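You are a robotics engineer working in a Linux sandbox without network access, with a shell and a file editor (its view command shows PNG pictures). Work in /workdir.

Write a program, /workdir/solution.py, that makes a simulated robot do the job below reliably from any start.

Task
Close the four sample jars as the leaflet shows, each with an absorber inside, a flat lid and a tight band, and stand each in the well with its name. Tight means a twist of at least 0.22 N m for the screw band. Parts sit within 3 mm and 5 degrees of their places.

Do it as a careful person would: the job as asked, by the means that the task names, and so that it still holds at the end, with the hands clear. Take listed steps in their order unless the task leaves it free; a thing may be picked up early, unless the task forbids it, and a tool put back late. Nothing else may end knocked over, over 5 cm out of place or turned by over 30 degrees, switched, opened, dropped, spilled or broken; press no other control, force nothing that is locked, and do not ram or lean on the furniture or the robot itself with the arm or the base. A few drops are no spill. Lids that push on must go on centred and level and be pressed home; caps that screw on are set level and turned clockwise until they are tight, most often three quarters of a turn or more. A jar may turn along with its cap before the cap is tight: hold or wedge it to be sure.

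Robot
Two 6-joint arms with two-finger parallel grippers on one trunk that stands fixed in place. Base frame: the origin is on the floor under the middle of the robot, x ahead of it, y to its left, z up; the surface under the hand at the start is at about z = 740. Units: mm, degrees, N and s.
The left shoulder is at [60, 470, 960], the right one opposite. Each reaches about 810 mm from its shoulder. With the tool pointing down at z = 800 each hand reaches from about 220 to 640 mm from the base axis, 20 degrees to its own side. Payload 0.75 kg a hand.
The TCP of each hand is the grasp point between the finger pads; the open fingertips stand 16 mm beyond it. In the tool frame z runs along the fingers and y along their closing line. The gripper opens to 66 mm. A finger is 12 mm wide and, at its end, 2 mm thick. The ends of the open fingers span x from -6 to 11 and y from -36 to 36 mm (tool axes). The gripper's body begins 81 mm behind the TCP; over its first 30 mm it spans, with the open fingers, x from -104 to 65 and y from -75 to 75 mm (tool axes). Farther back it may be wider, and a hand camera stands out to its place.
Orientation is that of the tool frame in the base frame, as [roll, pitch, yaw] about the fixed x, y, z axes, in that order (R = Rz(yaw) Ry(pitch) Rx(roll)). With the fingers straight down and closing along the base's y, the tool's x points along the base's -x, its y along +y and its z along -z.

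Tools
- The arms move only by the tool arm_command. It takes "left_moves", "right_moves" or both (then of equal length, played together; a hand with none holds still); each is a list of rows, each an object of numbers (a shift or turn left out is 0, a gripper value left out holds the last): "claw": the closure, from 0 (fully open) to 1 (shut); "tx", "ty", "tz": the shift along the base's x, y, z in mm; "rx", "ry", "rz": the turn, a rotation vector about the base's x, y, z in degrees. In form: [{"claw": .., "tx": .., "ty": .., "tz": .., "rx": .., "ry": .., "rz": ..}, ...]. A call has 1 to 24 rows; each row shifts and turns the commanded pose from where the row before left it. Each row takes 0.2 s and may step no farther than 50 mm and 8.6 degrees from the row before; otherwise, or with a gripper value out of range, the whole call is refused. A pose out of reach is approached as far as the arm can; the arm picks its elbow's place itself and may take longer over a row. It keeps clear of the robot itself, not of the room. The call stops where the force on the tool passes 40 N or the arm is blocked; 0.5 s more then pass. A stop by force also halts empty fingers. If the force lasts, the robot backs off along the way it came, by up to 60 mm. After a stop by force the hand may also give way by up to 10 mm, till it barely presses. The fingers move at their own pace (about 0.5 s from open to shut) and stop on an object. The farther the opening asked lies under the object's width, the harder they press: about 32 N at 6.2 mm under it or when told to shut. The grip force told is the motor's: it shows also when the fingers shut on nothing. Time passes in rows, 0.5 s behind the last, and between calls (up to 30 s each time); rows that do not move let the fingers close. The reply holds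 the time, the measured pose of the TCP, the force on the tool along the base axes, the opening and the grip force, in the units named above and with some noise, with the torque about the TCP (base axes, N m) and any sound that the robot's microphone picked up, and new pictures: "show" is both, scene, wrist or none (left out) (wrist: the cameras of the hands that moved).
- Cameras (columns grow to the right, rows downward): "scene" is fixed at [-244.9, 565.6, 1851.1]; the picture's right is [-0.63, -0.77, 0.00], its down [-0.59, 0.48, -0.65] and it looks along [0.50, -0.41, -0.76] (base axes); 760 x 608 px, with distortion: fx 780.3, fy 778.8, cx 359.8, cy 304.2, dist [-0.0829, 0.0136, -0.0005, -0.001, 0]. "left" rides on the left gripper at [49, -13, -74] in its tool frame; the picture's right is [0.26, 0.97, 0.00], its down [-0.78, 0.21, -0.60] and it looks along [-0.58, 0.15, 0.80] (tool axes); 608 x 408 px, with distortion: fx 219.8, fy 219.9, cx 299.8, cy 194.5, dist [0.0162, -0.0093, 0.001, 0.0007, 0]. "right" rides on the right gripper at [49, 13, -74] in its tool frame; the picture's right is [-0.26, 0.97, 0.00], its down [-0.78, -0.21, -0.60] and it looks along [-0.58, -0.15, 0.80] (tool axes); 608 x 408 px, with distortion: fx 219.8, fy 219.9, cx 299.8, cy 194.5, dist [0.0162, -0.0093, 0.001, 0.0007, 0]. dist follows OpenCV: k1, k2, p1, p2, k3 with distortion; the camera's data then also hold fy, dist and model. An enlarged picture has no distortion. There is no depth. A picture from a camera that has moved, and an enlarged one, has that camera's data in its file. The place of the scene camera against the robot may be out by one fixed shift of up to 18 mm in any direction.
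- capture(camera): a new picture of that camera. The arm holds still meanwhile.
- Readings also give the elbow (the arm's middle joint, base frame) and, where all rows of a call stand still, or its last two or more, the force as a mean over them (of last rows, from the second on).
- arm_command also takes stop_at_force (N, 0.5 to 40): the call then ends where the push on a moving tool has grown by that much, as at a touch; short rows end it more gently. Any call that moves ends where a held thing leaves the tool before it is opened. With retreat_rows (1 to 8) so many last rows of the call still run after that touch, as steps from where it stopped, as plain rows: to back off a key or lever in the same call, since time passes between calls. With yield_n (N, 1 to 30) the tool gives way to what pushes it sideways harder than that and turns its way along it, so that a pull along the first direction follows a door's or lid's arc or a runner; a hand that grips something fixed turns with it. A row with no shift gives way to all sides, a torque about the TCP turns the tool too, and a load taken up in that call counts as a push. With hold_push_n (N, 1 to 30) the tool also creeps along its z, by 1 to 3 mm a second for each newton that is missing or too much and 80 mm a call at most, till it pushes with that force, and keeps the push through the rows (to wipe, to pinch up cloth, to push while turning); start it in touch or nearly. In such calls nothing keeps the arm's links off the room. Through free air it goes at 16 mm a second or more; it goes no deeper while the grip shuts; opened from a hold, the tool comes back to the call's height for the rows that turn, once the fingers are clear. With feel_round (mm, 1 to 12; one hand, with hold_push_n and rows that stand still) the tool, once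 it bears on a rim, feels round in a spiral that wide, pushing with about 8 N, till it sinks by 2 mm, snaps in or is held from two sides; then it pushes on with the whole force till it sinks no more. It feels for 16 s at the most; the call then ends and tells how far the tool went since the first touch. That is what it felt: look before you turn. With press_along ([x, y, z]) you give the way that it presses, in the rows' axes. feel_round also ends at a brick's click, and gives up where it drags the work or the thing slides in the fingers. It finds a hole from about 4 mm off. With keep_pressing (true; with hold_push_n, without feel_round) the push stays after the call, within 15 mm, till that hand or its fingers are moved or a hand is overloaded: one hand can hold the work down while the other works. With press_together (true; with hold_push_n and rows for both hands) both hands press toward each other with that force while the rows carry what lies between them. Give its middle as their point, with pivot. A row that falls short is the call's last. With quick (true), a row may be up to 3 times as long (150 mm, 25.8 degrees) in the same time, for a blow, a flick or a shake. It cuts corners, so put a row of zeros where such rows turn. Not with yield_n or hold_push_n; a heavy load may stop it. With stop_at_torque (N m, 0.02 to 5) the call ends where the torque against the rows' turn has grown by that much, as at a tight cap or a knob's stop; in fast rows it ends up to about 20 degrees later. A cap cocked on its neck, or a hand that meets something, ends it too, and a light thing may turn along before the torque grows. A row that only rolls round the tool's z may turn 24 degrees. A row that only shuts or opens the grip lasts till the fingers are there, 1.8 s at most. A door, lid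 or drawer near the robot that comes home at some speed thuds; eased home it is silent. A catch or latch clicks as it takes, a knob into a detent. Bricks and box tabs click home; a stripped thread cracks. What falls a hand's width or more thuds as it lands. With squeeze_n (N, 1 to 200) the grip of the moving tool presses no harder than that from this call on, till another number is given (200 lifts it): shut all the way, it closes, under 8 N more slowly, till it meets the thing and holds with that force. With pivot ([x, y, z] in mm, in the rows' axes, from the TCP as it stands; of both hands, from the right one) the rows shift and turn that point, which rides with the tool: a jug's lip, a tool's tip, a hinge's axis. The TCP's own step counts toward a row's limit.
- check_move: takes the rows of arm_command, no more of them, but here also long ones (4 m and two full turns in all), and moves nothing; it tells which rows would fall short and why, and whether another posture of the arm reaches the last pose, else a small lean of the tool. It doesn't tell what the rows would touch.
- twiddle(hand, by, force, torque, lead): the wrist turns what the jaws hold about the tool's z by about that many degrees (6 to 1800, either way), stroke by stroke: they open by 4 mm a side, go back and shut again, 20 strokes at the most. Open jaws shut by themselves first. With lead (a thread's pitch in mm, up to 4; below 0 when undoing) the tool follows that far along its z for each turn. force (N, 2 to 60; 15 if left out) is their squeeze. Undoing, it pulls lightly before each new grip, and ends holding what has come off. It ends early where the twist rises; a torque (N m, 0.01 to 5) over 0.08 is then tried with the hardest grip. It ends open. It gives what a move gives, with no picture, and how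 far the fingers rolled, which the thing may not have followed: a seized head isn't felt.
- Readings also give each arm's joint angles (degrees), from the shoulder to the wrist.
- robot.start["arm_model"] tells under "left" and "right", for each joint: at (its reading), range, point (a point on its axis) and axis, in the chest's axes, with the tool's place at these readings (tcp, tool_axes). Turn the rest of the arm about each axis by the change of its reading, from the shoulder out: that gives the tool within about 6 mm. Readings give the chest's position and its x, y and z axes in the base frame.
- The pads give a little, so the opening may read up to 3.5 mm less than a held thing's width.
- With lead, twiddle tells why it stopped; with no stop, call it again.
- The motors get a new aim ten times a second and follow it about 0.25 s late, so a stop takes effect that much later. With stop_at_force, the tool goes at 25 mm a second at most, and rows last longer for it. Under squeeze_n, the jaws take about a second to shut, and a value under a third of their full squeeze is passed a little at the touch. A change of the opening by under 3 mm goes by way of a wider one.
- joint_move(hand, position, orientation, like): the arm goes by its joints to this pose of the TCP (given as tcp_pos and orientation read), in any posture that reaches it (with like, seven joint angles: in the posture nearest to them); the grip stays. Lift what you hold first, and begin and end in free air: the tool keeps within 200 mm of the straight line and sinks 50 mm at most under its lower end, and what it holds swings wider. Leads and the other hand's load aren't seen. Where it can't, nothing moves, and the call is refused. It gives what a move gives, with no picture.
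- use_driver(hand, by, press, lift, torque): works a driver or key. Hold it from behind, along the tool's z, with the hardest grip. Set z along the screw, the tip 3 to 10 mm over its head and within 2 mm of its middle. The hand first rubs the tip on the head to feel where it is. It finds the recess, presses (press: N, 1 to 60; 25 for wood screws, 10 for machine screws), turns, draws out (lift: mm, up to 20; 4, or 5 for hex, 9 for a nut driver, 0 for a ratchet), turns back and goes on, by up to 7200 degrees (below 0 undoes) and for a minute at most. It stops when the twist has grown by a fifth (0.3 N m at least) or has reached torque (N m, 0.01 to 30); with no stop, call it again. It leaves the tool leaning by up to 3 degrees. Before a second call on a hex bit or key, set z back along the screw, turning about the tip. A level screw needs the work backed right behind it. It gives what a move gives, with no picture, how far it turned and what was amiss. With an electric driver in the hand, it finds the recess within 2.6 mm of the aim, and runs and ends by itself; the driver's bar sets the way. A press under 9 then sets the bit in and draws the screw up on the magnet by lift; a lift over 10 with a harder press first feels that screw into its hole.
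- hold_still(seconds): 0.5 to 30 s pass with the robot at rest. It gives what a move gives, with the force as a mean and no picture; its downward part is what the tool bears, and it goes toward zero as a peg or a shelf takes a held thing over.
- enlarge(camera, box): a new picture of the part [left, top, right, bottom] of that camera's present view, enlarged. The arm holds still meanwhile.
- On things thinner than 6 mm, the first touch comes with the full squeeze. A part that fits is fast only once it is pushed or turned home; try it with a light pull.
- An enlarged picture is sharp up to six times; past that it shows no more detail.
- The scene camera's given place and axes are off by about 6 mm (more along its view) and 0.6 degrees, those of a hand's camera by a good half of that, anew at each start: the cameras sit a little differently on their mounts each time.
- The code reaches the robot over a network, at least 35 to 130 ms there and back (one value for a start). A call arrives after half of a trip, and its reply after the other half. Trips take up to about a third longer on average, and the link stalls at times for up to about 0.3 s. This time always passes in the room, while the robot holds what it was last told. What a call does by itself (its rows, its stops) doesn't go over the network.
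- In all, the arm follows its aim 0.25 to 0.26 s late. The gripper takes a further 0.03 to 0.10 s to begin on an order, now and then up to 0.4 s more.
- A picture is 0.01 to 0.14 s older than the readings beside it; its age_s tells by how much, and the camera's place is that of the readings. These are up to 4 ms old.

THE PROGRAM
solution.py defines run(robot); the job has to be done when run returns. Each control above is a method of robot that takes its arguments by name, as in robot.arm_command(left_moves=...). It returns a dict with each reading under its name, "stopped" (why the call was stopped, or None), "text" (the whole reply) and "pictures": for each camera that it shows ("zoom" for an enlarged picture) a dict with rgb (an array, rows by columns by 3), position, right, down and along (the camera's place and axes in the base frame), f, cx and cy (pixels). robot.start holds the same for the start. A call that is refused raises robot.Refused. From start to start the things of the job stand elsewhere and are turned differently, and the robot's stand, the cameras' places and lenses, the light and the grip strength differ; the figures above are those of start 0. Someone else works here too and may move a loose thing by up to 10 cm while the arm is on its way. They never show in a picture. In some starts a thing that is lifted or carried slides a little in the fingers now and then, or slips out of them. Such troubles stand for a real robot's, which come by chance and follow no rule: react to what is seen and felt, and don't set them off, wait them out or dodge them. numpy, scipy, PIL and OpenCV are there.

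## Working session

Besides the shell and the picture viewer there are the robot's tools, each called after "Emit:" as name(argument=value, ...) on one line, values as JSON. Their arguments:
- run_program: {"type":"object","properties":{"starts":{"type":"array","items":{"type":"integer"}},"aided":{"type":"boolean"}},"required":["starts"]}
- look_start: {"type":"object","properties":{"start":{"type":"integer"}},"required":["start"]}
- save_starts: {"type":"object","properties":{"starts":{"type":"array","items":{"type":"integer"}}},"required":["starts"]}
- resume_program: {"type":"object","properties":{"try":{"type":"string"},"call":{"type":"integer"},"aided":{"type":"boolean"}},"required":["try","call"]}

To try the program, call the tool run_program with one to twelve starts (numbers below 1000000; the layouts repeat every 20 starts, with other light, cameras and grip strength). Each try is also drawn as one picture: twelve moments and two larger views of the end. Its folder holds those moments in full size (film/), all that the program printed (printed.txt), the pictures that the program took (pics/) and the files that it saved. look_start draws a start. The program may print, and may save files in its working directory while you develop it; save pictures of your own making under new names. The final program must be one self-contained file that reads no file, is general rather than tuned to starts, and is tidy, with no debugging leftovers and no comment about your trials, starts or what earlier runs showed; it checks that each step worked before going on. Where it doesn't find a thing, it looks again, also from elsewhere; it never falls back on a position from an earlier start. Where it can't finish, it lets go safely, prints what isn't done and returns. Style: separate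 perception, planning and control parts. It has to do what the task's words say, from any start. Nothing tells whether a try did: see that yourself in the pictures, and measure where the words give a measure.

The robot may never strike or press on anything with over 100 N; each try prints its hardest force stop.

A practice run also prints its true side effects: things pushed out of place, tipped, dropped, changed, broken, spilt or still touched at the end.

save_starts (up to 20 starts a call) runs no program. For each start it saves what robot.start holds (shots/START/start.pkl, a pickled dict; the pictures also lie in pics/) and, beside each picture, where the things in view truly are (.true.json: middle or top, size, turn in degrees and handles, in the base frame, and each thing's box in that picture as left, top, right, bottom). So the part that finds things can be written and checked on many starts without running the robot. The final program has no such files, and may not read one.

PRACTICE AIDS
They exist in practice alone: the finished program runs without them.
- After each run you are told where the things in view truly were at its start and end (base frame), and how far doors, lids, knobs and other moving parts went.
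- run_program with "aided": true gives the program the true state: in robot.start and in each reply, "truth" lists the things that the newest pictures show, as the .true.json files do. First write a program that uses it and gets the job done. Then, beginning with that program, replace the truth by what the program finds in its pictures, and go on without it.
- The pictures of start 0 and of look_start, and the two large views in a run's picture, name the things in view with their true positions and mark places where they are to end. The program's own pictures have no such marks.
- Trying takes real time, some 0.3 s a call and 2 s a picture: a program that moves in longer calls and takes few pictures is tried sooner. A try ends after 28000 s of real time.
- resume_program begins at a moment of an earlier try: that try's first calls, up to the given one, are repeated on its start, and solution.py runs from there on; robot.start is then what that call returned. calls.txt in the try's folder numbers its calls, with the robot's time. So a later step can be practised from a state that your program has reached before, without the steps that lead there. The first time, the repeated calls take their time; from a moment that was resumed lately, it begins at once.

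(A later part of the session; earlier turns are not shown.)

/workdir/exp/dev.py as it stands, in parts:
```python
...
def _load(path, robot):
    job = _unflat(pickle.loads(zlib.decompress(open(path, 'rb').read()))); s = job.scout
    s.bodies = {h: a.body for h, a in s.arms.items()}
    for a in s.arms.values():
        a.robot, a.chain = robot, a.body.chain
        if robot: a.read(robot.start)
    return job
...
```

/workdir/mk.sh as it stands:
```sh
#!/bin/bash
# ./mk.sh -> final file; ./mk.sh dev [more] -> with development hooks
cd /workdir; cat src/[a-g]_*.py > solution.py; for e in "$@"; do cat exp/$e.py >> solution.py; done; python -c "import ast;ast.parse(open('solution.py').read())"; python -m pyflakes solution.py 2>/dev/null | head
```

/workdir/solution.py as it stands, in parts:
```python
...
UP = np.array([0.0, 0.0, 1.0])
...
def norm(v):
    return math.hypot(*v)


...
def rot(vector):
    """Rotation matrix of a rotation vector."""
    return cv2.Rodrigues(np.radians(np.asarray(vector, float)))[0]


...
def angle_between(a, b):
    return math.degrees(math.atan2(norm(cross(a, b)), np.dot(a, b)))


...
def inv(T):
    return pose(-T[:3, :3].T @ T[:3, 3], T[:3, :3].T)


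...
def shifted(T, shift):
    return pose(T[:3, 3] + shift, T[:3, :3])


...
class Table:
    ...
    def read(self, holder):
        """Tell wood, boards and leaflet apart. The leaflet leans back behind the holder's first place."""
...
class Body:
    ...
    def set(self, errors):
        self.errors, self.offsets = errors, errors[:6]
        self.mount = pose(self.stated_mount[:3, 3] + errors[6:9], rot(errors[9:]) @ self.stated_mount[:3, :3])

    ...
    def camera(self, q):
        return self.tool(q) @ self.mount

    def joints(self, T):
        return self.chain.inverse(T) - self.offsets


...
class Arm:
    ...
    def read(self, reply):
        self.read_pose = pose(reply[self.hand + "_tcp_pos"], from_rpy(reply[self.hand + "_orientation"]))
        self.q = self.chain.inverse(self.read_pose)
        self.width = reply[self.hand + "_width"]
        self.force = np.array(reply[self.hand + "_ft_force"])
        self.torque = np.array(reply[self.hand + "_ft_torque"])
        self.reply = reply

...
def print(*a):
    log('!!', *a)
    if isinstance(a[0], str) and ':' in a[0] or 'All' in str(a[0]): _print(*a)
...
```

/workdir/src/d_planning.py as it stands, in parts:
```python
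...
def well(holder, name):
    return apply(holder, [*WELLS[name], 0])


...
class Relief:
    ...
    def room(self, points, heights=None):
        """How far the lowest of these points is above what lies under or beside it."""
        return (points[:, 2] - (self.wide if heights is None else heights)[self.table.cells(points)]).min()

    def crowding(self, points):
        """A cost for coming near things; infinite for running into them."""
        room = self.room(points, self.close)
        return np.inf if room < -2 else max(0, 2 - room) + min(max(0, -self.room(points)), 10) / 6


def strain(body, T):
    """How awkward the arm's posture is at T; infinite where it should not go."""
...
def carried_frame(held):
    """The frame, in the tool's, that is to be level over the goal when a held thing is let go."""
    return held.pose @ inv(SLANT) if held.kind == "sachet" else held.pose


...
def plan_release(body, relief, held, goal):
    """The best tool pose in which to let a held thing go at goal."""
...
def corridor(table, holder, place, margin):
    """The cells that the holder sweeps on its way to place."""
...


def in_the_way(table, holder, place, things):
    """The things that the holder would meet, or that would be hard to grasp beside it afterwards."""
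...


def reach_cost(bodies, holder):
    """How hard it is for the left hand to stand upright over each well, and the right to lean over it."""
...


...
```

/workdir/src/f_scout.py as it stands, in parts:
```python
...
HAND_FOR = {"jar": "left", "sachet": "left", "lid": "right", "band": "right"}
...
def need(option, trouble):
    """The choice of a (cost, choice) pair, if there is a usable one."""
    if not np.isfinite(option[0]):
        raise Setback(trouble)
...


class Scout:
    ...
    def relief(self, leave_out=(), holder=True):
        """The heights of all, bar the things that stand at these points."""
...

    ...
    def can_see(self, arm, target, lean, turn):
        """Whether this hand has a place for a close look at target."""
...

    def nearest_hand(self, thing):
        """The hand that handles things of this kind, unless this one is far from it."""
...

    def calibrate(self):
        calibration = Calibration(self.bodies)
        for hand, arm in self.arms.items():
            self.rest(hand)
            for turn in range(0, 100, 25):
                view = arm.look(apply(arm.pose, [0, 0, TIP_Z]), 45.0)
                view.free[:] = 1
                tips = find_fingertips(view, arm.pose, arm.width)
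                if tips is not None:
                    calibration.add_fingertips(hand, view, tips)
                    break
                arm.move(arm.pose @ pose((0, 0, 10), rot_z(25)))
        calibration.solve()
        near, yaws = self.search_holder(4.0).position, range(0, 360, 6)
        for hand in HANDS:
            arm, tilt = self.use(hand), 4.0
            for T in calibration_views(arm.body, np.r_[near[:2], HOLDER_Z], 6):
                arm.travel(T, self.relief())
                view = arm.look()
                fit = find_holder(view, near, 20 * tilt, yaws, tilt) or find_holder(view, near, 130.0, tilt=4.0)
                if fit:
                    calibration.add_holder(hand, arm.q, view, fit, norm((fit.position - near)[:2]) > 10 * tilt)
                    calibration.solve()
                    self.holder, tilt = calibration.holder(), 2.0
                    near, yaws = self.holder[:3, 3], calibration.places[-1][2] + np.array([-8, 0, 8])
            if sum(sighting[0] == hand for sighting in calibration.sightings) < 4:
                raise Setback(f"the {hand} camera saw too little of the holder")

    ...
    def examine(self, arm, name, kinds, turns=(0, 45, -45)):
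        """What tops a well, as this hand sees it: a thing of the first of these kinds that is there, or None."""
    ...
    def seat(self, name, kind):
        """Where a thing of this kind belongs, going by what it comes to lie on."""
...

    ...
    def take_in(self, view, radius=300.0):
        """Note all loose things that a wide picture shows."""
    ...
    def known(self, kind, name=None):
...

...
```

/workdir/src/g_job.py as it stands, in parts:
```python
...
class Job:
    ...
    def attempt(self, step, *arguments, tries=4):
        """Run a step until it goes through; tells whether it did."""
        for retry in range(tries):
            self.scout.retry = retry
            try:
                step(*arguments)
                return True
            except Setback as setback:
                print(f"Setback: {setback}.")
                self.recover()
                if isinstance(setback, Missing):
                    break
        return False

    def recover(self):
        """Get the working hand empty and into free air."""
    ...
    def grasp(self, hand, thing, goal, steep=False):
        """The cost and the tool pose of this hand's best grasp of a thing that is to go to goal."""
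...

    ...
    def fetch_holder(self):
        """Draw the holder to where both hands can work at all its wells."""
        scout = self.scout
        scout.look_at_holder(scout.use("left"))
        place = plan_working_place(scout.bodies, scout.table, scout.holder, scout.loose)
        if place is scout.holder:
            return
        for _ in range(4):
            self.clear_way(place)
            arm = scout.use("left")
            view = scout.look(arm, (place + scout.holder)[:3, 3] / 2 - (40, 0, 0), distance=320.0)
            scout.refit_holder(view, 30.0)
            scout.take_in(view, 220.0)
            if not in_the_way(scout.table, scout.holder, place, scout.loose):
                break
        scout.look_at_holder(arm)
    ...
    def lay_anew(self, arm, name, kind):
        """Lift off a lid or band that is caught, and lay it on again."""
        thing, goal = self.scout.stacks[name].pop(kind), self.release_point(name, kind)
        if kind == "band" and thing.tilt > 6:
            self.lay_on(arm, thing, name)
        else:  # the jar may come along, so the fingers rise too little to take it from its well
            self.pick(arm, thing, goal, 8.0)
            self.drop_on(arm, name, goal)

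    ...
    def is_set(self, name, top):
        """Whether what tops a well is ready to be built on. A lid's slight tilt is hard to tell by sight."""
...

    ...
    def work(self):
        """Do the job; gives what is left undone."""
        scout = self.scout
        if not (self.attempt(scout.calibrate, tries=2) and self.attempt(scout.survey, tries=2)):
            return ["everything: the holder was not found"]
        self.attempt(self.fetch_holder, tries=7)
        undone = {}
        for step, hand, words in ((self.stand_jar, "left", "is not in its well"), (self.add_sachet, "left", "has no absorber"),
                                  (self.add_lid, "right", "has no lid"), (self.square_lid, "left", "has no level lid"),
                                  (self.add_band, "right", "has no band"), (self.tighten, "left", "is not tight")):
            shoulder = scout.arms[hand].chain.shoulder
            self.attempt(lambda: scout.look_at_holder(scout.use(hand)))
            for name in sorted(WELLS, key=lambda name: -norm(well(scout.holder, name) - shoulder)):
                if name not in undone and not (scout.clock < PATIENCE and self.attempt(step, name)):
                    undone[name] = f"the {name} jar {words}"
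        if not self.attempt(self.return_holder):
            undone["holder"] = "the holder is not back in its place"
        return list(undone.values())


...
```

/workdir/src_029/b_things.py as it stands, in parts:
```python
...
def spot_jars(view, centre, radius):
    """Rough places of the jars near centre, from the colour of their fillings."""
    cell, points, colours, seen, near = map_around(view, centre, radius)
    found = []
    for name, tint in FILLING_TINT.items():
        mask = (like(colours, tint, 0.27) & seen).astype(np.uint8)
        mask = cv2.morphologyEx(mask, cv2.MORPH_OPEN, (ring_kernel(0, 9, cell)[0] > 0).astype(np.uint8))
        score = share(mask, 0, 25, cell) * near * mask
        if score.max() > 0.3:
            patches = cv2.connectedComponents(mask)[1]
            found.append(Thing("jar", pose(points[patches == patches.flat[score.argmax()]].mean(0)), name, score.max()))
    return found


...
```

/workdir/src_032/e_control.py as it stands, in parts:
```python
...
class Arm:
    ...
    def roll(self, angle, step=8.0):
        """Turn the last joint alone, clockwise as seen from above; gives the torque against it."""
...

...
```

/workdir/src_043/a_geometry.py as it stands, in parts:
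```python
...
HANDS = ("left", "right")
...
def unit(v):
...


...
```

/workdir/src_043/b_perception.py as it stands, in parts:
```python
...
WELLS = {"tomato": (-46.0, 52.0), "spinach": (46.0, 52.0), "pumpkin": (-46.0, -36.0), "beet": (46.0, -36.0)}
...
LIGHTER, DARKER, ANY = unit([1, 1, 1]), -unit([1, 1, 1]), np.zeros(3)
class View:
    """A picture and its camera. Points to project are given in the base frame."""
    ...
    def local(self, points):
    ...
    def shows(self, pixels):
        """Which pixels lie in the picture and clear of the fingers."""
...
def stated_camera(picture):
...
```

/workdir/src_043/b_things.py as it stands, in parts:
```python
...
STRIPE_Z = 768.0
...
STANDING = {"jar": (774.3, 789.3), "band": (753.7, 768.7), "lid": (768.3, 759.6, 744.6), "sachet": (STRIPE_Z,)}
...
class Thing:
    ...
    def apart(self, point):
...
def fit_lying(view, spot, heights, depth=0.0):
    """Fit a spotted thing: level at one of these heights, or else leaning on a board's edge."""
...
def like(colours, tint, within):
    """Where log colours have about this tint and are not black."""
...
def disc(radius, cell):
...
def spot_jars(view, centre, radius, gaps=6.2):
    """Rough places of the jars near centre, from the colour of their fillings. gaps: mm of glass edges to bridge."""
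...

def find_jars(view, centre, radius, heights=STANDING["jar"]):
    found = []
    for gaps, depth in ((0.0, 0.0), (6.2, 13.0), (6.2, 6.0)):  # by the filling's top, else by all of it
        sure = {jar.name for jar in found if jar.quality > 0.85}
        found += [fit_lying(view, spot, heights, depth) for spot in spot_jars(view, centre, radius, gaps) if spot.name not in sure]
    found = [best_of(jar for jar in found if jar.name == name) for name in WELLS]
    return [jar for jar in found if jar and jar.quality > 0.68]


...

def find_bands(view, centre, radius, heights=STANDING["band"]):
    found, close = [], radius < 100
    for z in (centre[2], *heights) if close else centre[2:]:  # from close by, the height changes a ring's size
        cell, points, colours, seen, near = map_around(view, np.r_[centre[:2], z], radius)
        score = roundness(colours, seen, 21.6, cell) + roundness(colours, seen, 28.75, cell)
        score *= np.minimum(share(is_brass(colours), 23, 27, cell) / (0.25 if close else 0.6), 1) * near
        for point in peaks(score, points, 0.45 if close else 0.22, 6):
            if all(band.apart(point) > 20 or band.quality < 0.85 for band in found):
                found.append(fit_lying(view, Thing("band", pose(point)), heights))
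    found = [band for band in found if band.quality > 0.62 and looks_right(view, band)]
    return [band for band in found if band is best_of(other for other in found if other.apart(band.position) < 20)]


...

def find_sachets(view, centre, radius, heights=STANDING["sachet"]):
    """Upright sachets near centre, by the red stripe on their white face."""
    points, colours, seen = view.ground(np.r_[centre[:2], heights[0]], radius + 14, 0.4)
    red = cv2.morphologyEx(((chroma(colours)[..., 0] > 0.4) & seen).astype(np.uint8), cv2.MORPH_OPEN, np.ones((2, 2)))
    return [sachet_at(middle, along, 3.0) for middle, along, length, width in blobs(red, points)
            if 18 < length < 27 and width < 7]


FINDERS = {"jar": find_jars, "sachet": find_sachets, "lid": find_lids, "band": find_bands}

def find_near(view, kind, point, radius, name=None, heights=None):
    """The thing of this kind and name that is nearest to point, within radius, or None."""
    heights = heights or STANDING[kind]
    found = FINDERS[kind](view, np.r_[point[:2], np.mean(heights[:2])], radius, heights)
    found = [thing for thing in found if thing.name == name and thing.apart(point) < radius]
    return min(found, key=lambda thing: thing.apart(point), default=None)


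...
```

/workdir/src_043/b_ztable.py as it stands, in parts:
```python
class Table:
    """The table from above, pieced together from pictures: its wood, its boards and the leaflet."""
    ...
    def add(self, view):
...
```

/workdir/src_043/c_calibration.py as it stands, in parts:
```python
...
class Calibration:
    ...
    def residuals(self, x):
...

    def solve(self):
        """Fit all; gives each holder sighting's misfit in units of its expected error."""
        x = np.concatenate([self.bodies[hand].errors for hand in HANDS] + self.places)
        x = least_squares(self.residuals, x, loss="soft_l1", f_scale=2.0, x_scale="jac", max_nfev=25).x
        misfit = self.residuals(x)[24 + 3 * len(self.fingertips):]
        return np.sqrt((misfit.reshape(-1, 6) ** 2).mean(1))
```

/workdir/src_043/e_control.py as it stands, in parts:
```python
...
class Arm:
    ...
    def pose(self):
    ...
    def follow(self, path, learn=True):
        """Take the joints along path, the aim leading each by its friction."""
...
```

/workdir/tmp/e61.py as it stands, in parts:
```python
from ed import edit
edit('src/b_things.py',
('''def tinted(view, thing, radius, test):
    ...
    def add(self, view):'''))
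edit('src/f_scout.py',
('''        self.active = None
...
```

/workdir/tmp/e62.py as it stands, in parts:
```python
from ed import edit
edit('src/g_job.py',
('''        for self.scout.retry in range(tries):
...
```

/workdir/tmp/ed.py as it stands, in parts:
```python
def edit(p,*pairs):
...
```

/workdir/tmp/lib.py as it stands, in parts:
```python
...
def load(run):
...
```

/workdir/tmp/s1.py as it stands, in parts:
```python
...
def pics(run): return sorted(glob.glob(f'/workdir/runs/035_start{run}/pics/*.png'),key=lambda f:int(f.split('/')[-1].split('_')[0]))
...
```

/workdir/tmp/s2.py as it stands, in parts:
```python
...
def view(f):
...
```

```bash
cd /workdir; cd tmp; python - <<'E'
from ed import edit
edit('src/g_job.py',('''if kind == "band" and thing.tilt > 6:''','''if kind == "band" and thing.tilt > 13:'''))
E
cd ..; ./mk.sh; python - <<'E'
import ast,re,collections
s=open('/workdir/solution.py').read(); t=ast.parse(s)
words=collections.Counter(re.findall(r'[A-Za-z_]\w*',s))
for n in ast.walk(t):
    if isinstance(n,(ast.FunctionDef,ast.ClassDef)) and words[n.name]<2: print('unused def',n.name)
    if isinstance(n,ast.FunctionDef):
        names={x.id for x in ast.walk(n) if isinstance(x,ast.Name) and isinstance(x.ctx,ast.Load)}
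        for a in n.args.args:
            if a.arg not in names and a.arg!='self': print('unused arg',n.name,a.arg)
        for x in ast.walk(n):
            if isinstance(x,ast.Name) and isinstance(x.ctx,ast.Store) and x.id not in names and x.id!='_': print('unused var',n.name,x.id)
for n in t.body:
    if isinstance(n,ast.Assign):
        for x in ast.walk(n.targets[0]):
            if isinstance(x,ast.Name) and words[x.id]<2: print('unused const',x.id)
L=s.split('\n'); print(len(L),[ (i+1,len(l)) for i,l in enumerate(L) if len(l)>125], sum(len(l)>120 for l in L))
print(re.findall(r'.*(?:open\(|pickle|truth|debug|TODO|trial|earlier run).*',s))
E
cat src/a_geometry.py src/b_perception.py
```

```text
unused var calibrate turn
unused const DARKER
2222 [(632, 131), (1178, 126), (1494, 126), (1566, 126), (1689, 128), (1715, 128), (1885, 134), (2187, 129), (2203, 127)] 23
[]
"""Close four sample jars as the leaflet shows and leave each in the well with its name.

Parts of the program:
  geometry     poses and the arm's kinematic chain
  perception   finds things in pictures and fits their outlines
  calibration  learns each arm's joint offsets and camera mount from views of the holder
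  planning     chooses grasps, viewpoints and a place for the holder
  control      moves an arm against its joint friction
  job          the leaflet's steps, each with its check

Units: mm, degrees, N. Poses are 4 x 4 matrices.
"""
import math
from collections import namedtuple

import cv2
import numpy as np
from scipy.optimize import least_squares

# ======================================================================== geometry

UP = np.array([0.0, 0.0, 1.0])
HANDS = ("left", "right")


def norm(v):
    return math.hypot(*v)


def unit(v):
    return np.asarray(v, float) / max(norm(v), 1e-12)


def cross(a, b):
    return np.array([a[1] * b[2] - a[2] * b[1], a[2] * b[0] - a[0] * b[2], a[0] * b[1] - a[1] * b[0]])


def rot(vector):
    """Rotation matrix of a rotation vector."""
    return cv2.Rodrigues(np.radians(np.asarray(vector, float)))[0]


def rotvec(R):
    """Rotation vector of a rotation matrix (under a half turn)."""
    v = 0.5 * np.array([R[2, 1] - R[1, 2], R[0, 2] - R[2, 0], R[1, 0] - R[0, 1]])
    return unit(v) * np.degrees(np.arctan2(norm(v), 0.5 * (np.trace(R) - 1)))


def rot_z(angle):
    return rot([0, 0, angle])


def rot_between(a, b):
    """The smallest rotation that takes direction a to direction b."""
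    return rot(unit(cross(a, b)) * angle_between(a, b))


def angle_between(a, b):
    return math.degrees(math.atan2(norm(cross(a, b)), np.dot(a, b)))


def angle_about(axis, a, b):
    """The turn about axis that takes a to b."""
    a, b = a - axis * (a @ axis), b - axis * (b @ axis)
    return math.degrees(math.atan2(cross(a, b) @ axis, a @ b))


def azimuth(v):
    return math.degrees(math.atan2(v[1], v[0]))


def wrap(angle):
    return (angle + 180.0) % 360.0 - 180.0


def orthonormal(M):
    u, _, vt = np.linalg.svd(np.asarray(M, float))
    return u @ vt


def pose(position=(0, 0, 0), R=np.eye(3)):
    T = np.eye(4)
    T[:3, :3], T[:3, 3] = R, position
    return T


def inv(T):
    return pose(-T[:3, :3].T @ T[:3, 3], T[:3, :3].T)


def apply(T, points):
    return np.asarray(points, float) @ T[:3, :3].T + T[:3, 3]


def shifted(T, shift):
    return pose(T[:3, 3] + shift, T[:3, :3])


def from_rpy(angles):
    return rot_z(angles[2]) @ rot([0, angles[1], 0]) @ rot([angles[0], 0, 0])


def to_rpy(R):
    return np.degrees([np.arctan2(R[2, 1], R[2, 2]), -np.arcsin(R[2, 0]), np.arctan2(R[1, 0], R[0, 0])])


def tool_axes(heading, lean=0.0):
    """Fingers down, then leant so that they point toward heading; the closing line stays level."""
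    return rot_z(heading) @ rot([0, -lean, 0]) @ np.diag([-1.0, 1.0, -1.0])


class Chain:
    """The six turning joints of one arm, as the robot describes them."""

    JOINTS = [0, 1, 3, 4, 5, 6]

    def __init__(self, start, hand):
        model = start["arm_model"][hand]
        chest = pose(start["chest position"], orthonormal(np.transpose(start["chest axes"])))
        self.home = np.array(model["at"])[self.JOINTS]
        self.limits = np.array(model["range"])[self.JOINTS]
        self.points = apply(chest, model["point"])[self.JOINTS]
        self.axes = np.array([unit(chest[:3, :3] @ a) for a in np.array(model["axis"])[self.JOINTS]])
        self.tool = chest @ pose(model["tcp"], orthonormal(np.transpose(model["tool_axes"])))
        self.shoulder, self.elbow, self.wrist = self.points[[1, 2, 4]]
        self.wrist_in_tool = apply(inv(self.tool), self.wrist)
        self.upper, self.fore = norm(self.elbow - self.shoulder), norm(self.wrist - self.elbow)

    def link(self, joint, turn):
        R = rot(self.axes[joint] * turn)
        return pose(self.points[joint] - R @ self.points[joint], R)

    def forward(self, q):
        T = np.eye(4)
        for joint, turn in enumerate(q - self.home):
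            T = T @ self.link(joint, turn)
        return T @ self.tool

    def span(self, T):
        """Distance from the shoulder to the wrist for the tool pose T."""
        return norm(apply(T, self.wrist_in_tool) - self.shoulder)

    def inverse(self, T):
        """Joint angles for T with the elbow up and the wrist bent down."""
        return self.solve(T @ inv(self.forward(self.solve(T))) @ T)

    def solve(self, T):
        """The same in closed form, for axes that meet exactly."""
        axes, d = self.axes, np.zeros(6)
        wrist = apply(T, self.wrist_in_tool) - self.shoulder
        d[0] = angle_about(axes[0], self.wrist - self.shoulder, wrist)
        bend = (wrist @ wrist - self.upper ** 2 - self.fore ** 2) / (2 * self.upper * self.fore)
        d[2] = np.degrees(np.arccos(np.clip(bend, -1, 1)))
        d[2] -= angle_about(axes[2], self.elbow - self.shoulder, self.wrist - self.elbow)
        d[1] = angle_about(axes[1], apply(self.link(2, d[2]), self.wrist) - self.shoulder,
                           rot(-axes[0] * d[0]) @ wrist)
        arm = rot(axes[0] * d[0]) @ rot(axes[1] * d[1]) @ rot(axes[2] * d[2])
        rest = arm.T @ T[:3, :3] @ self.tool[:3, :3].T
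        along = self.tool[:3, 2]
        forearm = unit(self.wrist - self.elbow)
        d[4] = angle_between(forearm, rest @ along) - angle_about(axes[4], forearm, along)
        d[3] = angle_about(axes[3], rot(axes[4] * d[4]) @ along, rest @ along)
        spin = (rot(axes[3] * d[3]) @ rot(axes[4] * d[4])).T @ rest
        d[5] = angle_about(axes[5], axes[4], spin @ axes[4])
        return wrap(self.home + d)


# ====================================================================== perception

TABLE_Z, BOARD_Z, HOLDER_Z, PLATFORM_Z = 740.0, 755.0, 766.0, 830.0
HOLDER_SIZE = (180.0, 190.0, 26.0)
WELL_RADIUS = 28.85
WELLS = {"tomato": (-46.0, 52.0), "spinach": (46.0, 52.0), "pumpkin": (-46.0, -36.0), "beet": (46.0, -36.0)}
LABEL_SIZE, LABEL_BELOW = (56.0, 16.0), 41.5
# The step in log red, green and blue from the holder's wood to each label.
LABEL_STEP = {"tomato": (0.15, -0.65, -0.35), "spinach": (-0.8, -0.1, -0.25),
              "pumpkin": (0.25, 0.15, -0.4), "beet": (-0.55, -0.8, 0.1)}
TIP_Z, PAD_X = 16.0, 3.5  # the fingertips' ends and the pads' middle, in the tool frame
LIGHTER, DARKER, ANY = unit([1, 1, 1]), -unit([1, 1, 1]), np.zeros(3)


class View:
    """A picture and its camera. Points to project are given in the base frame."""

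    def __init__(self, picture, camera=None):
        self.rgb = np.asarray(picture["rgb"])
        self.size = np.array(self.rgb.shape[1::-1])
        self.focal = np.array([picture["f"], picture.get("fy", picture["f"])])
        self.centre = np.array([picture["cx"], picture["cy"]])
        self.dist = np.array(picture.get("dist", np.zeros(5)), float)
        self.camera = stated_camera(picture) if camera is None else camera
        self.log = np.log(cv2.GaussianBlur(self.rgb.astype(np.float32), (0, 0), 0.7) + 10)
        self.free = np.ones(self.rgb.shape[:2], np.uint8)

    def local(self, points):
        return apply(inv(self.camera), points)

    def project(self, points):
        p = self.local(points)
        depth = np.maximum(p[..., 2], 1e-3)
        x, y = p[..., 0] / depth, p[..., 1] / depth
        if self.dist.any():
            k1, k2, p1, p2, k3 = self.dist
            r2 = np.minimum(x * x + y * y, 3.2)
            gain = 1 + r2 * (k1 + r2 * (k2 + r2 * k3))
            x, y = (x * gain + 2 * p1 * x * y + p2 * (r2 + 2 * x * x),
                    y * gain + 2 * p2 * x * y + p1 * (r2 + 2 * y * y))
        return np.clip(np.stack([x, y], -1) * self.focal + self.centre, -1e4, 1e4)

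    def scale(self, point):
        """Pixels per mm at a point."""
        return self.focal[0] / max(self.local(point)[2], 10.0)

    def sample(self, image, pixels):
        pixels = pixels.astype(np.float32)
        return cv2.remap(image, pixels[..., 0], pixels[..., 1], cv2.INTER_LINEAR, borderMode=cv2.BORDER_REPLICATE)

    def shows(self, pixels):
        """Which pixels lie in the picture and clear of the fingers."""
        inside = ((pixels > 2) & (pixels < self.size - 3)).all(-1)
        at = np.clip(np.rint(pixels).astype(int), 0, self.size - 1)
        return inside & (self.free[at[..., 1], at[..., 0]] > 0)

    def hide(self, points, margin=0.0):
        """Mark the convex hull of these points, and margin mm around it, as hidden."""
        hull = cv2.convexHull(np.rint(self.project(points)).astype(np.int32))
        cv2.fillConvexPoly(self.free, hull, 0)
        if margin:
            cv2.polylines(self.free, [hull], True, 0, int(2 * margin * self.scale(np.mean(points, 0))) + 1)

    def ground(self, centre, half, cell):
        """The level plane through centre as a map: its points, their log colours, and which are seen."""
        steps = np.arange(-int(half / cell), int(half / cell) + 1) * cell
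        points = np.stack(np.broadcast_arrays(centre[0] + steps[None], centre[1] + steps[:, None], centre[2]), -1)
        pixels = self.project(points)
        blur = np.clip(0.4 * cell * self.focal[0] / norm(centre - self.camera[:3, 3]), 0.3, 4.0)
        colours = self.sample(cv2.GaussianBlur(self.log, (0, 0), blur), pixels)
        return points, colours, self.shows(pixels) & (self.local(points)[..., 2] > 10)


def stated_camera(picture):
    return pose(picture["position"], orthonormal(np.transpose([picture[k] for k in ("right", "down", "along")])))


def chroma(colours):
    """Red against green and green against blue, from log colours."""
    return np.stack([colours[..., 0] - colours[..., 1], colours[..., 1] - colours[..., 2]], -1)


# An outline is an array with a row for each of its points: the point, the direction of the
# edge there, the direction out of the shape, and the colour step expected on the way out.

def line_outline(a, b, out, step, gap=3.0):
    a, b = np.asarray(a, float), np.asarray(b, float)
    return np.array([np.r_[a + f * (b - a), unit(b - a), out, step]
                     for f in np.linspace(0, 1, max(2, int(norm(b - a) / gap)))])


def circle_outline(centre, radius, step, count=60):
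    angles = np.arange(count) * 2 * np.pi / count
    out = np.c_[np.cos(angles), np.sin(angles), 0 * angles]
    return np.c_[np.asarray(centre) + radius * out, np.cross(UP, out), out, np.tile(step, (count, 1))]


def box_outline(centre, size, step, gap=3.0, corner=1.5):
    sides = []
    for out in np.array([[1.0, 0, 0], [-1, 0, 0], [0, 1, 0], [0, -1, 0]]):
        along = np.cross(UP, out)
        middle = np.asarray(centre) + out * (np.abs(out[:2]) @ size[:2]) / 2
        half = along * (np.abs(along[:2]) @ size[:2] / 2 - corner)
        sides.append(line_outline(middle - half, middle + half, out, step, gap))
    return np.vstack(sides)


def holder_outline():
    parts = [box_outline((0, 0, 0), HOLDER_SIZE, ANY, gap=5.0, corner=10.0)]
    for name, (x, y) in WELLS.items():
        parts.append(circle_outline((x, y, 0), WELL_RADIUS, LIGHTER))
        parts.append(box_outline((x, y - LABEL_BELOW, 0), LABEL_SIZE, -unit(LABEL_STEP[name])))
    return np.vstack(parts)


def finger_outline(width):
    """The edges of both fingertips that the hand's camera sees against the room, in the tool frame."""
    parts = []
    for side in (-1, 1):
        def at(x, y, z):
            return np.array([x, side * (width / 2 + y), z])
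        parts += [line_outline(at(0.0, 0, TIP_Z), at(7.7, 0, TIP_Z), UP, LIGHTER, 0.5),
                  line_outline(at(-2.4, 0.4, 14.5), at(-9.2, 2.2, -5), (-1, 0, 0), LIGHTER, 1.0),
                  line_outline(at(8.7, 2.7, 14.5), at(12.7, 10.8, -5), (1, side, 0), LIGHTER, 1.0)]
    return np.vstack(parts)


def finger_hulls(width):
    """Corner points round each finger, in the tool frame."""
    blade = [[-2, 0, 16.5], [9.5, 0, 16.5], [8.5, 2.1, 16.5], [-20, 0, -40], [22, 0, -40], [21, 26, -40], [-20, 26, -40]]
    root = [[x, y, z] for x in (-20, 23) for y in (0, 45) for z in (-38, -60)]
    return [(np.add(corners, [0, width / 2, 0])) * [1, side, 1] for side in (-1, 1) for corners in (blade, root)]


HOLDER_OUTLINE = holder_outline()


class Fit:
    """An outline laid on a picture: its pose, and how well the picture bears it out."""

    def __init__(self, T, information, seen, good):
        self.pose, self.information, self.seen, self.good = T, information, seen, good
        self.position, self.axis = T[:3, 3], T[:3, 2]
        self.count = int(good.sum())
        self.support = good.sum() / max(seen.sum(), 1)


def find_edges(view, outline, T, reach):
    """Look across the outline, reach pixels each way, for the edge that each point belongs to."""
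    points = apply(T, outline[:, :3])
    pixels = view.project(points)
    along = view.project(points + 0.1 * outline[:, 3:6] @ T[:3, :3].T) - pixels
    along /= np.linalg.norm(along, axis=1, keepdims=True) + 1e-9
    across = along[:, ::-1] * [1, -1]
    outward = view.project(points + 0.1 * outline[:, 6:9] @ T[:3, :3].T) - pixels
    across *= np.where((outward * across).sum(1, keepdims=True) < 0, -1, 1)
    pitch = max(0.7, reach / 14)
    offsets = np.arange(-int(reach / pitch) - 3, int(reach / pitch) + 4) * pitch
    line = pixels[:, None] + offsets[None, :, None] * across[:, None]
    profile = sum(view.sample(view.log, line + side * along[:, None]) for side in (-1.5, 0, 1.5)) / 3
    change, expected = profile[:, 2:] - profile[:, :-2], outline[:, None, 9:]
    score = np.where(expected.any(2), (change * expected).sum(2), np.linalg.norm(change, axis=2))
    before, here, after, offsets = score[:, :-2], score[:, 1:-1], score[:, 2:], offsets[2:-2]
    peaks = np.where((here >= before) & (here >= after) & view.shows(line[:, 2:-2]), here, 0)
    best = np.arange(len(points)), np.argmax(np.minimum(peaks, 0.3 + 0.2 * peaks)
                                             * np.exp(-0.7 * (offsets / reach) ** 2), 1)
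    bend = np.minimum(before[best] - 2 * here[best] + after[best], -1e-6)
    offset = offsets[best[1]] + pitch * np.clip(0.5 * (before[best] - after[best]) / bend, -0.5, 0.5)
    seen = view.shows(pixels) & (view.local(points)[:, 2] > 10)
    return pixels + offset[:, None] * across, across, np.clip((peaks[best] - 0.03) / 0.1, 0, 1) * seen, seen


def fit_outline(view, outline, guess, reach, spread, prior=None):
    """Move an outline from guess onto the picture's edges, searching reach mm at first.

    spread: how far the pose may be expected from prior (the guess if left out), as shifts
    along and turns about the base's axes.
    """
    T, prior = guess.copy(), guess if prior is None else prior
    stiffness = np.diag(0.5 / np.asarray(spread, float) ** 2)
    fine = max(1.2, 0.4 * view.scale(T[:3, 3]))  # pixels within which an edge bears the outline out
    first, last = max(reach * view.scale(T[:3, 3]), 1.7 * fine), 1.7 * fine
    for reach in np.geomspace(first, last, int(np.log(first / last) / 0.4) + 2):
        hits, across, strength, seen = find_edges(view, outline, T, reach)
        for round_ in range(5):
            points = apply(T, outline[:, :3])
            error = ((hits - view.project(points)) * across).sum(1)
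            local = view.local(points)
            depth = np.maximum(local[:, 2:], 10.0)
            slope = across * view.focal / depth
            slope = np.c_[slope, -(slope * local[:, :2]).sum(1, keepdims=True) / depth] @ view.camera[:3, :3].T
            J = np.c_[slope, np.radians(np.cross(points - T[:3, 3], slope))]
            weight = strength / (1 + (error / max(0.5 * reach * 0.72 ** round_, 0.6 * fine)) ** 2) ** 2
            weight = weight * 0.25 / max(1.0, reach / 4) ** 2
            information = J.T @ (J * weight[:, None])
            back = np.r_[prior[:3, 3] - T[:3, 3], rotvec(prior[:3, :3] @ T[:3, :3].T)]
            change = np.linalg.solve(information + stiffness, J.T @ (weight * error) + stiffness @ back)
            T = pose(T[:3, 3] + change[:3], rot(change[3:]) @ T[:3, :3])
    return Fit(T, information, seen, (np.abs(error) < fine) & (strength > 0.3))


def label_template(yaw, cell):
    """What the four labels add to the colour of the wood round them, for a holder turned by yaw."""
    steps = np.arange(-int(110 / cell), int(110 / cell) + 1) * cell
    x, y = np.moveaxis(np.stack(np.meshgrid(steps, steps), -1) @ rot_z(yaw)[:2, :2], -1, 0)
    template = np.zeros(x.shape + (2,), np.float32)
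    for name, (wx, wy) in WELLS.items():
        dx, dy = np.abs(x - wx) - LABEL_SIZE[0] / 2, np.abs(y - wy + LABEL_BELOW) - LABEL_SIZE[1] / 2
        label = (dx < 0) & (dy < 0)
        around = (dx < 8) & (dy < 10) & ~label
        colour = unit(chroma(np.array(LABEL_STEP[name])))
        template[label] += colour / label.sum()
        template[around] -= colour / around.sum()
    return template


def find_holder(view, near, radius, yaws=range(0, 360, 6), tilt=0.5):
    """The holder's top (a Fit) within radius of near, or None. tilt: the camera's likely error."""
    cell = 2.5
    points, colours, seen = view.ground(np.r_[near[:2], HOLDER_Z], radius + 112, cell)
    seen &= colours.max(2) > np.log(50)
    if seen.sum() < 500:
        return None
    tint = chroma(colours)
    tint = np.where(seen[..., None], np.clip(tint - np.median(tint[seen], 0), -0.7, 0.7), 0).astype(np.float32)
    guesses = []
    for yaw in yaws:
        template = label_template(yaw, cell)
        _, score, _, (j, i) = cv2.minMaxLoc(cv2.matchTemplate(tint, template, cv2.TM_CCORR))
        guesses.append((score, pose(points[i + len(template) // 2, j + len(template) // 2], rot_z(yaw))))
    spread = [30, 30, 4 * tilt, tilt, tilt, 10]
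    best = None
    for _, guess in sorted(guesses, key=lambda g: -g[0])[:5]:
        for reach in (5.0, 10.0):
            fit = fit_outline(view, HOLDER_OUTLINE, guess, reach, spread)
            fit = fit_outline(view, HOLDER_OUTLINE, fit.pose, 4.0, spread, guess)
            if best is None or fit.count > best.count:
                best = fit
        if best.support > 0.7 and best.count > 250:
            break
    return best if best.support > 0.5 and best.count > 150 else None


def find_fingertips(view, tool, width):
    """The point midway between the fingertips in the base frame, or None."""
    fit = fit_outline(view, finger_outline(width), tool, 12.0, [6, 6, 6, 0.01, 0.01, 0.01])
    return apply(fit.pose, [0, 0, TIP_Z]) if fit.count > 0.6 * len(fit.good) else None
```

```bash
cd /workdir/tmp; python - <<'E'
from ed import edit
edit('src/b_perception.py',('LIGHTER, DARKER, ANY = unit([1, 1, 1]), -unit([1, 1, 1]), np.zeros(3)','LIGHTER, ANY = unit([1, 1, 1]), np.zeros(3)  # colour steps across an edge'))
edit('src/c_calibration.py',(('    def solve',None),'''    def solve(self):
        """Fit all, and leave the bodies and the holder's places as fitted."""
        x = np.concatenate([self.bodies[hand].errors for hand in HANDS] + self.places)
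        self.residuals(least_squares(self.residuals, x, loss="soft_l1", f_scale=2.0, x_scale="jac", max_nfev=25).x)
'''))
edit('src/b_things.py',
('def find_jars(view, centre, radius, heights=STANDING["jar"]):','def find_jars(view, centre, radius):'),
('''        found += [fit_lying(view, spot, heights, depth) for spot in spot_jars(view, centre, radius, gaps) if spot.name not in sure]
''','''        spots = [spot for spot in spot_jars(view, centre, radius, gaps) if spot.name not in sure]
        found += [fit_lying(view, spot, STANDING["jar"], depth) for spot in spots]
'''),
('''def find_bands(view, centre, radius, heights=STANDING["band"]):
    found, close = [], radius < 100
''','''def find_bands(view, centre, radius):
    found, close, heights = [], radius < 100, STANDING["band"]
'''),
('def find_sachets(view, centre, radius, heights=STANDING["sachet"]):','def find_sachets(view, centre, radius):'),
('np.r_[centre[:2], heights[0]], radius + 14','np.r_[centre[:2], STRIPE_Z], radius + 14'),
('radius, name=None, heights=None):','radius, name=None):'),
('''    heights = heights or STANDING[kind]
    found = FINDERS[kind](view, np.r_[point[:2], np.mean(heights[:2])], radius, heights)
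''','''    found = FINDERS[kind](view, np.r_[point[:2], np.mean(STANDING[kind][:2])], radius)
'''))
edit('src/f_scout.py',('for turn in range(0, 100, 25):','for _ in range(4):'))
edit('src/g_job.py',('''            except Setback as setback:
                print(f"Setback: {setback}.")
                self.recover()''','''            except (Setback, np.linalg.LinAlgError) as setback:
                print(f"Setback: {setback}.")
                self.recover()'''))
E
cd ..; awk 'length>120{print FILENAME":"FNR": "$0}' src/*.py
```

```text
src/b_perception.py:132:     blade = [[-2, 0, 16.5], [9.5, 0, 16.5], [8.5, 2.1, 16.5], [-20, 0, -40], [22, 0, -40], [21, 26, -40], [-20, 26, -40]]
src/b_things.py:15:          "band": [(2, 0, 0), (2, -3.5, 0), (-1.5, 3, 8), (-4, 3, 9), (2, 7, 0), (-6, 3, 17), (-10, 0, 29), (-17.5, -3, 44)]}
src/b_things.py:205:         mask = cv2.morphologyEx((like(colours, tint, 0.27) & seen).astype(np.uint8), cv2.MORPH_CLOSE, disc(gaps / 2, cell))
src/b_ztable.py:34:         steepness = sight[..., 2] / np.linalg.norm(sight, axis=2) * view.shows(pixels) * (view.local(points)[..., 2] > 10)
src/d_planning.py:127:                 options.append(((more / 10) ** 2 + (turn / 70) ** 2 + 4 * (relief.room(sight) < 0) + strain(body, T), T))
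src/d_planning.py:201:             cost = later + relief.crowding(np.vstack([points, points + back / 2, points + back])) + (T[2, 1] / sideways) ** 2
src/d_planning.py:234:     swept = corridor(table, holder, place, 0.0) | corridor(table, shifted(holder, 0.3 * (place - holder)[:3, 3]), place, 16.0)
src/d_planning.py:240:     left, right = (max(norm((well(holder, name) - bodies[hand].chain.shoulder)[:2]) for name in WELLS) for hand in HANDS)
src/e_control.py:109:         self.follow([self.body.joints(pose(now[:3, 3] + f * shift, rot(f * turn) @ now[:3, :3])) for f in fractions], learn)
src/e_control.py:246:         view = View(picture, self.body.camera(self.q) @ inv(self.read_pose @ self.body.stated_mount) @ stated_camera(picture))
src/f_scout.py:63:         return min(HANDS, key=lambda hand: thing.apart(self.arms[hand].chain.shoulder) - 200 * (hand == HAND_FOR[thing.kind]))
src/f_scout.py:139:                     self.stacks[name] = {under: stack[under] for under in stack if under not in kinds[:rank]} | {kind: thing}
src/f_scout.py:152:         return bool(thing and thing.kind == kind and thing.tilt < tilt and thing.position[2] < self.seat(name, kind)[2] + 3)
src/f_scout.py:186:                 if thing.quality < 0.85 and any(old.kind == thing.kind and old.apart(thing.position) < 20 for old in self.gone):
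src/f_scout.py:212:         seen, sides = None, [(0, 0), (30, -12), (-30, -20), (0, -28)] if thing.kind != "sachet" else [(0, 0), (30, 0), (-30, 0)]
src/g_job.py:82:                 things = [thing for thing in scout.known(kind, name) if all(thing.apart(point) > 20 for point in in_vain)]
src/g_job.py:143:                 T = need(plan_release(arm.body, self.scout.relief([goal]), arm.held, goal), f"no way to put the {arm.held.kind} down")
src/g_job.py:147:             if angle_between((arm.pose @ carried_frame(arm.held))[:3, 2], UP) < 2.5 and np.isfinite(strain(arm.body, T)):
src/g_job.py:386:         """Build up a jar to the first of these kinds. Only the left hand can stand upright there and set things straight."""
src/g_job.py:394:             if top.kind == "lid" and name in self.squared and not self.is_set(name, top):  # shade can feign a slight tilt
src/g_job.py:445:                 slid = height - arm.pose[2, 3] > 20  # too hard a push slides the fingers down; too light a one lets the jar turn
src/g_job.py:461:         for step, hand, words in ((self.stand_jar, "left", "is not in its well"), (self.add_sachet, "left", "has no absorber"),
```

```bash
cd /workdir/tmp; python - <<'E'
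from ed import edit
edit('src/b_perception.py',('[-20, 0, -40], [22, 0, -40], [21, 26, -40], [-20, 26, -40]]','\n             [-20, 0, -40], [22, 0, -40], [21, 26, -40], [-20, 26, -40]]'),('16.5], \n','16.5],\n'))
edit('src/b_things.py',('(2, 7, 0), (-6, 3, 17),','(2, 7, 0),\n                  (-6, 3, 17),'),
('''        mask = cv2.morphologyEx((like(colours, tint, 0.27) & seen).astype(np.uint8), cv2.MORPH_CLOSE, disc(gaps / 2, cell))
''','''        mask = (like(colours, tint, 0.27) & seen).astype(np.uint8)
        mask = cv2.morphologyEx(mask, cv2.MORPH_CLOSE, disc(gaps / 2, cell))
'''))
edit('src/b_ztable.py',('''        steepness = sight[..., 2] / np.linalg.norm(sight, axis=2) * view.shows(pixels) * (view.local(points)[..., 2] > 10)
''','''        seen = view.shows(pixels) & (view.local(points)[..., 2] > 10)
        steepness = sight[..., 2] / np.linalg.norm(sight, axis=2) * seen
'''))
edit('src/d_planning.py',('''                options.append(((more / 10) ** 2 + (turn / 70) ** 2 + 4 * (relief.room(sight) < 0) + strain(body, T), T))
''','''                cost = (more / 10) ** 2 + (turn / 70) ** 2 + 4 * (relief.room(sight) < 0)
                options.append((cost + strain(body, T), T))
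'''),
('''            cost = later + relief.crowding(np.vstack([points, points + back / 2, points + back])) + (T[2, 1] / sideways) ** 2
''','''            cost = later + relief.crowding(np.vstack([points, points + back / 2, points + back]))
            cost += (T[2, 1] / sideways) ** 2
'''),
('''    swept = corridor(table, holder, place, 0.0) | corridor(table, shifted(holder, 0.3 * (place - holder)[:3, 3]), place, 16.0)
''','''    under_way = shifted(holder, 0.3 * (place - holder)[:3, 3])
    swept = corridor(table, holder, place, 0.0) | corridor(table, under_way, place, 16.0)
'''),
('''    left, right = (max(norm((well(holder, name) - bodies[hand].chain.shoulder)[:2]) for name in WELLS) for hand in HANDS)
''','''    left, right = (max(norm((well(holder, name) - bodies[hand].chain.shoulder)[:2]) for name in WELLS)
                   for hand in HANDS)
'''))
edit('src/e_control.py',('''        self.follow([self.body.joints(pose(now[:3, 3] + f * shift, rot(f * turn) @ now[:3, :3])) for f in fractions], learn)
''','''        poses = [pose(now[:3, 3] + f * shift, rot(f * turn) @ now[:3, :3]) for f in fractions]
        self.follow([self.body.joints(T) for T in poses], learn)
'''),
('''        view = View(picture, self.body.camera(self.q) @ inv(self.read_pose @ self.body.stated_mount) @ stated_camera(picture))
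''','''        view = View(picture, camera @ inv(self.read_pose @ self.body.stated_mount) @ stated_camera(picture))
'''))
edit('src/f_scout.py',('''        return min(HANDS, key=lambda hand: thing.apart(self.arms[hand].chain.shoulder) - 200 * (hand == HAND_FOR[thing.kind]))
''','''        usual = HAND_FOR[thing.kind]
        return min(HANDS, key=lambda hand: thing.apart(self.arms[hand].chain.shoulder) - 200 * (hand == usual))
'''),
('''                    self.stacks[name] = {under: stack[under] for under in stack if under not in kinds[:rank]} | {kind: thing}
''','''                    self.stacks[name] = {under: stack[under] for under in stack if under not in kinds[:rank]}
                    self.stacks[name][kind] = thing
'''),
('''        return bool(thing and thing.kind == kind and thing.tilt < tilt and thing.position[2] < self.seat(name, kind)[2] + 3)
''','''        highest = self.seat(name, kind)[2] + 3
        return bool(thing and thing.kind == kind and thing.tilt < tilt and thing.position[2] < highest)
'''),
('''                if thing.quality < 0.85 and any(old.kind == thing.kind and old.apart(thing.position) < 20 for old in self.gone):
''','''                suspect = any(old.kind == thing.kind and old.apart(thing.position) < 20 for old in self.gone)
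                if suspect and thing.quality < 0.85:
'''),
('''        seen, sides = None, [(0, 0), (30, -12), (-30, -20), (0, -28)] if thing.kind != "sachet" else [(0, 0), (30, 0), (-30, 0)]
''','''        sides = [(0, 0), (30, 0), (-30, 0)] if thing.kind == "sachet" else [(0, 0), (30, -12), (-30, -20), (0, -28)]
        seen = None
'''))
edit('src/g_job.py',('''                things = [thing for thing in scout.known(kind, name) if all(thing.apart(point) > 20 for point in in_vain)]
''','''                things = [thing for thing in scout.known(kind, name) if all(thing.apart(at) > 20 for at in in_vain)]
'''),
('''                T = need(plan_release(arm.body, self.scout.relief([goal]), arm.held, goal), f"no way to put the {arm.held.kind} down")
''','''                T = need(plan_release(arm.body, self.scout.relief([goal]), arm.held, goal),
                         f"no way to put the {arm.held.kind} down")
'''),
('''            if angle_between((arm.pose @ carried_frame(arm.held))[:3, 2], UP) < 2.5 and np.isfinite(strain(arm.body, T)):
''','''            tilt = angle_between((arm.pose @ carried_frame(arm.held))[:3, 2], UP)
            if tilt < 2.5 and np.isfinite(strain(arm.body, T)):
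'''),
('''Only the left hand can stand upright there and set things straight."""''','''Only the left hand can stand upright there to straighten it."""'''),
('''            if top.kind == "lid" and name in self.squared and not self.is_set(name, top):  # shade can feign a slight tilt
                top = scout.examine(arm, name, ["lid"], (60, -60)) or top
''','''            if top.kind == "lid" and name in self.squared and not self.is_set(name, top):
                top = scout.examine(arm, name, ["lid"], (60, -60)) or top  # from one side, shade can feign a tilt
'''),
('''                slid = height - arm.pose[2, 3] > 20  # too hard a push slides the fingers down; too light a one lets the jar turn
''','''                slid = height - arm.pose[2, 3] > 20  # too hard a push slides the fingers; too light, the jar turns
'''),
(('        for step, hand, words in ((','            shoulder = scout.arms[hand]'),'''        for step, hand, words in ((self.stand_jar, "left", "is not in its well"),
                                  (self.add_sachet, "left", "has no absorber"),
                                  (self.add_lid, "right", "has no lid"),
                                  (self.square_lid, "left", "has no level lid"),
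                                  (self.add_band, "right", "has no band"),
                                  (self.tighten, "left", "is not tight")):
'''))
E
cd ..; awk 'length>120{print FILENAME":"FNR": "$0}' src/*.py; ./mk.sh; cd tmp; timeout 100 python t57.py 041_start142; cat > t62.py <<'E'
from lib import *
import zlib
exec(open('/workdir/exp/dev.py').read().split("import zlib\n")[1].split("_a2 = ")[0])
job=_load('/workdir/runs/043_start163/state_54.z',None); s=job.scout
b=[t for t in s.loose if t.kind=='band' and t.position[1]>200][0]
print(s.nearest_hand(b),[(t.kind,s.nearest_hand(t)) for t in s.loose if t.kind in('jar','band')])
print([s.can_see(s.arms['right'],b.position,15+m,t) for t,m in np.roll([(0,0),(30,-12),(-30,-20),(0,-28)],0,0)])
P=pickle.load(open('/workdir/runs/043_start157/pics.pkl','rb')); done=set()
for p in P:
    if p['tag'].endswith('choose/inspect') and p['tag'] not in done:
        done.add(p['tag']); p['pic']['rgb']=cv2.imdecode(p['pic']['rgb'],1); v=View(p['pic'],p['camera'])
        kind=[k for k in ('sachet','band','lid','jar') if k in p['tag'].split('/')[0]][0]
        print(kind,[(r.position,r.quality) for r in [find_near(v,kind,p['target'],30,n) for n in (WELLS if kind=='jar' else [None])] if r]); 
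v=View(dict(P[15]['pic'],rgb=cv2.imdecode(P[15]['pic']['rgb'],1)),P[15]['camera']); Table().add(v); s.take_in(v)
print(job.grasp('left',[t for t in s.loose if t.kind=='jar'][0],s.seat('beet','jar')-[150,0,0])[0], reach_cost(s.bodies,s.holder), len(in_the_way(s.table,s.holder,shifted(s.holder,[-150,0,0]),s.loose)))
E
timeout 100 python t62.py; cd ..; diff <(cat src_043/[a-g]_*.py) solution.py | grep -c "^[<>]"
```

```text
041_start142 5 3 [0.98, 0.97, 1.0, 0.95, 0.97, 0.98, 0.97, 0.96, 0.98, 0.98, 0.98, 0.98] 15
left [('jar', 'left'), ('jar', 'left'), ('band', 'left'), ('jar', 'left'), ('jar', 'left'), ('band', 'right'), ('band', 'right'), ('band', 'right'), ('band', 'right')]
[np.True_, np.True_, np.True_, np.True_]
jar [(array([673.93, 435.37, 779.25]), np.float64(0.8481675392670157))]
sachet [(array([616.14, 299.22, 768.  ]), 0.8)]
lid [(array([ 540.12, -119.55,  767.1 ]), np.float64(0.9514563106796117))]
band [(array([ 356.23, -139.8 ,  768.68]), np.float64(0.9547511312217195))]
0.0745636610238605 inf 5
125
```

```bash
cd /workdir && ./mk.sh && wc -l solution.py && python -c "import ast;ast.parse(open('solution.py').read())" && ls runs | tail -3
```

```text
2238 solution.py
043_start184
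043_start193
044_start157
```

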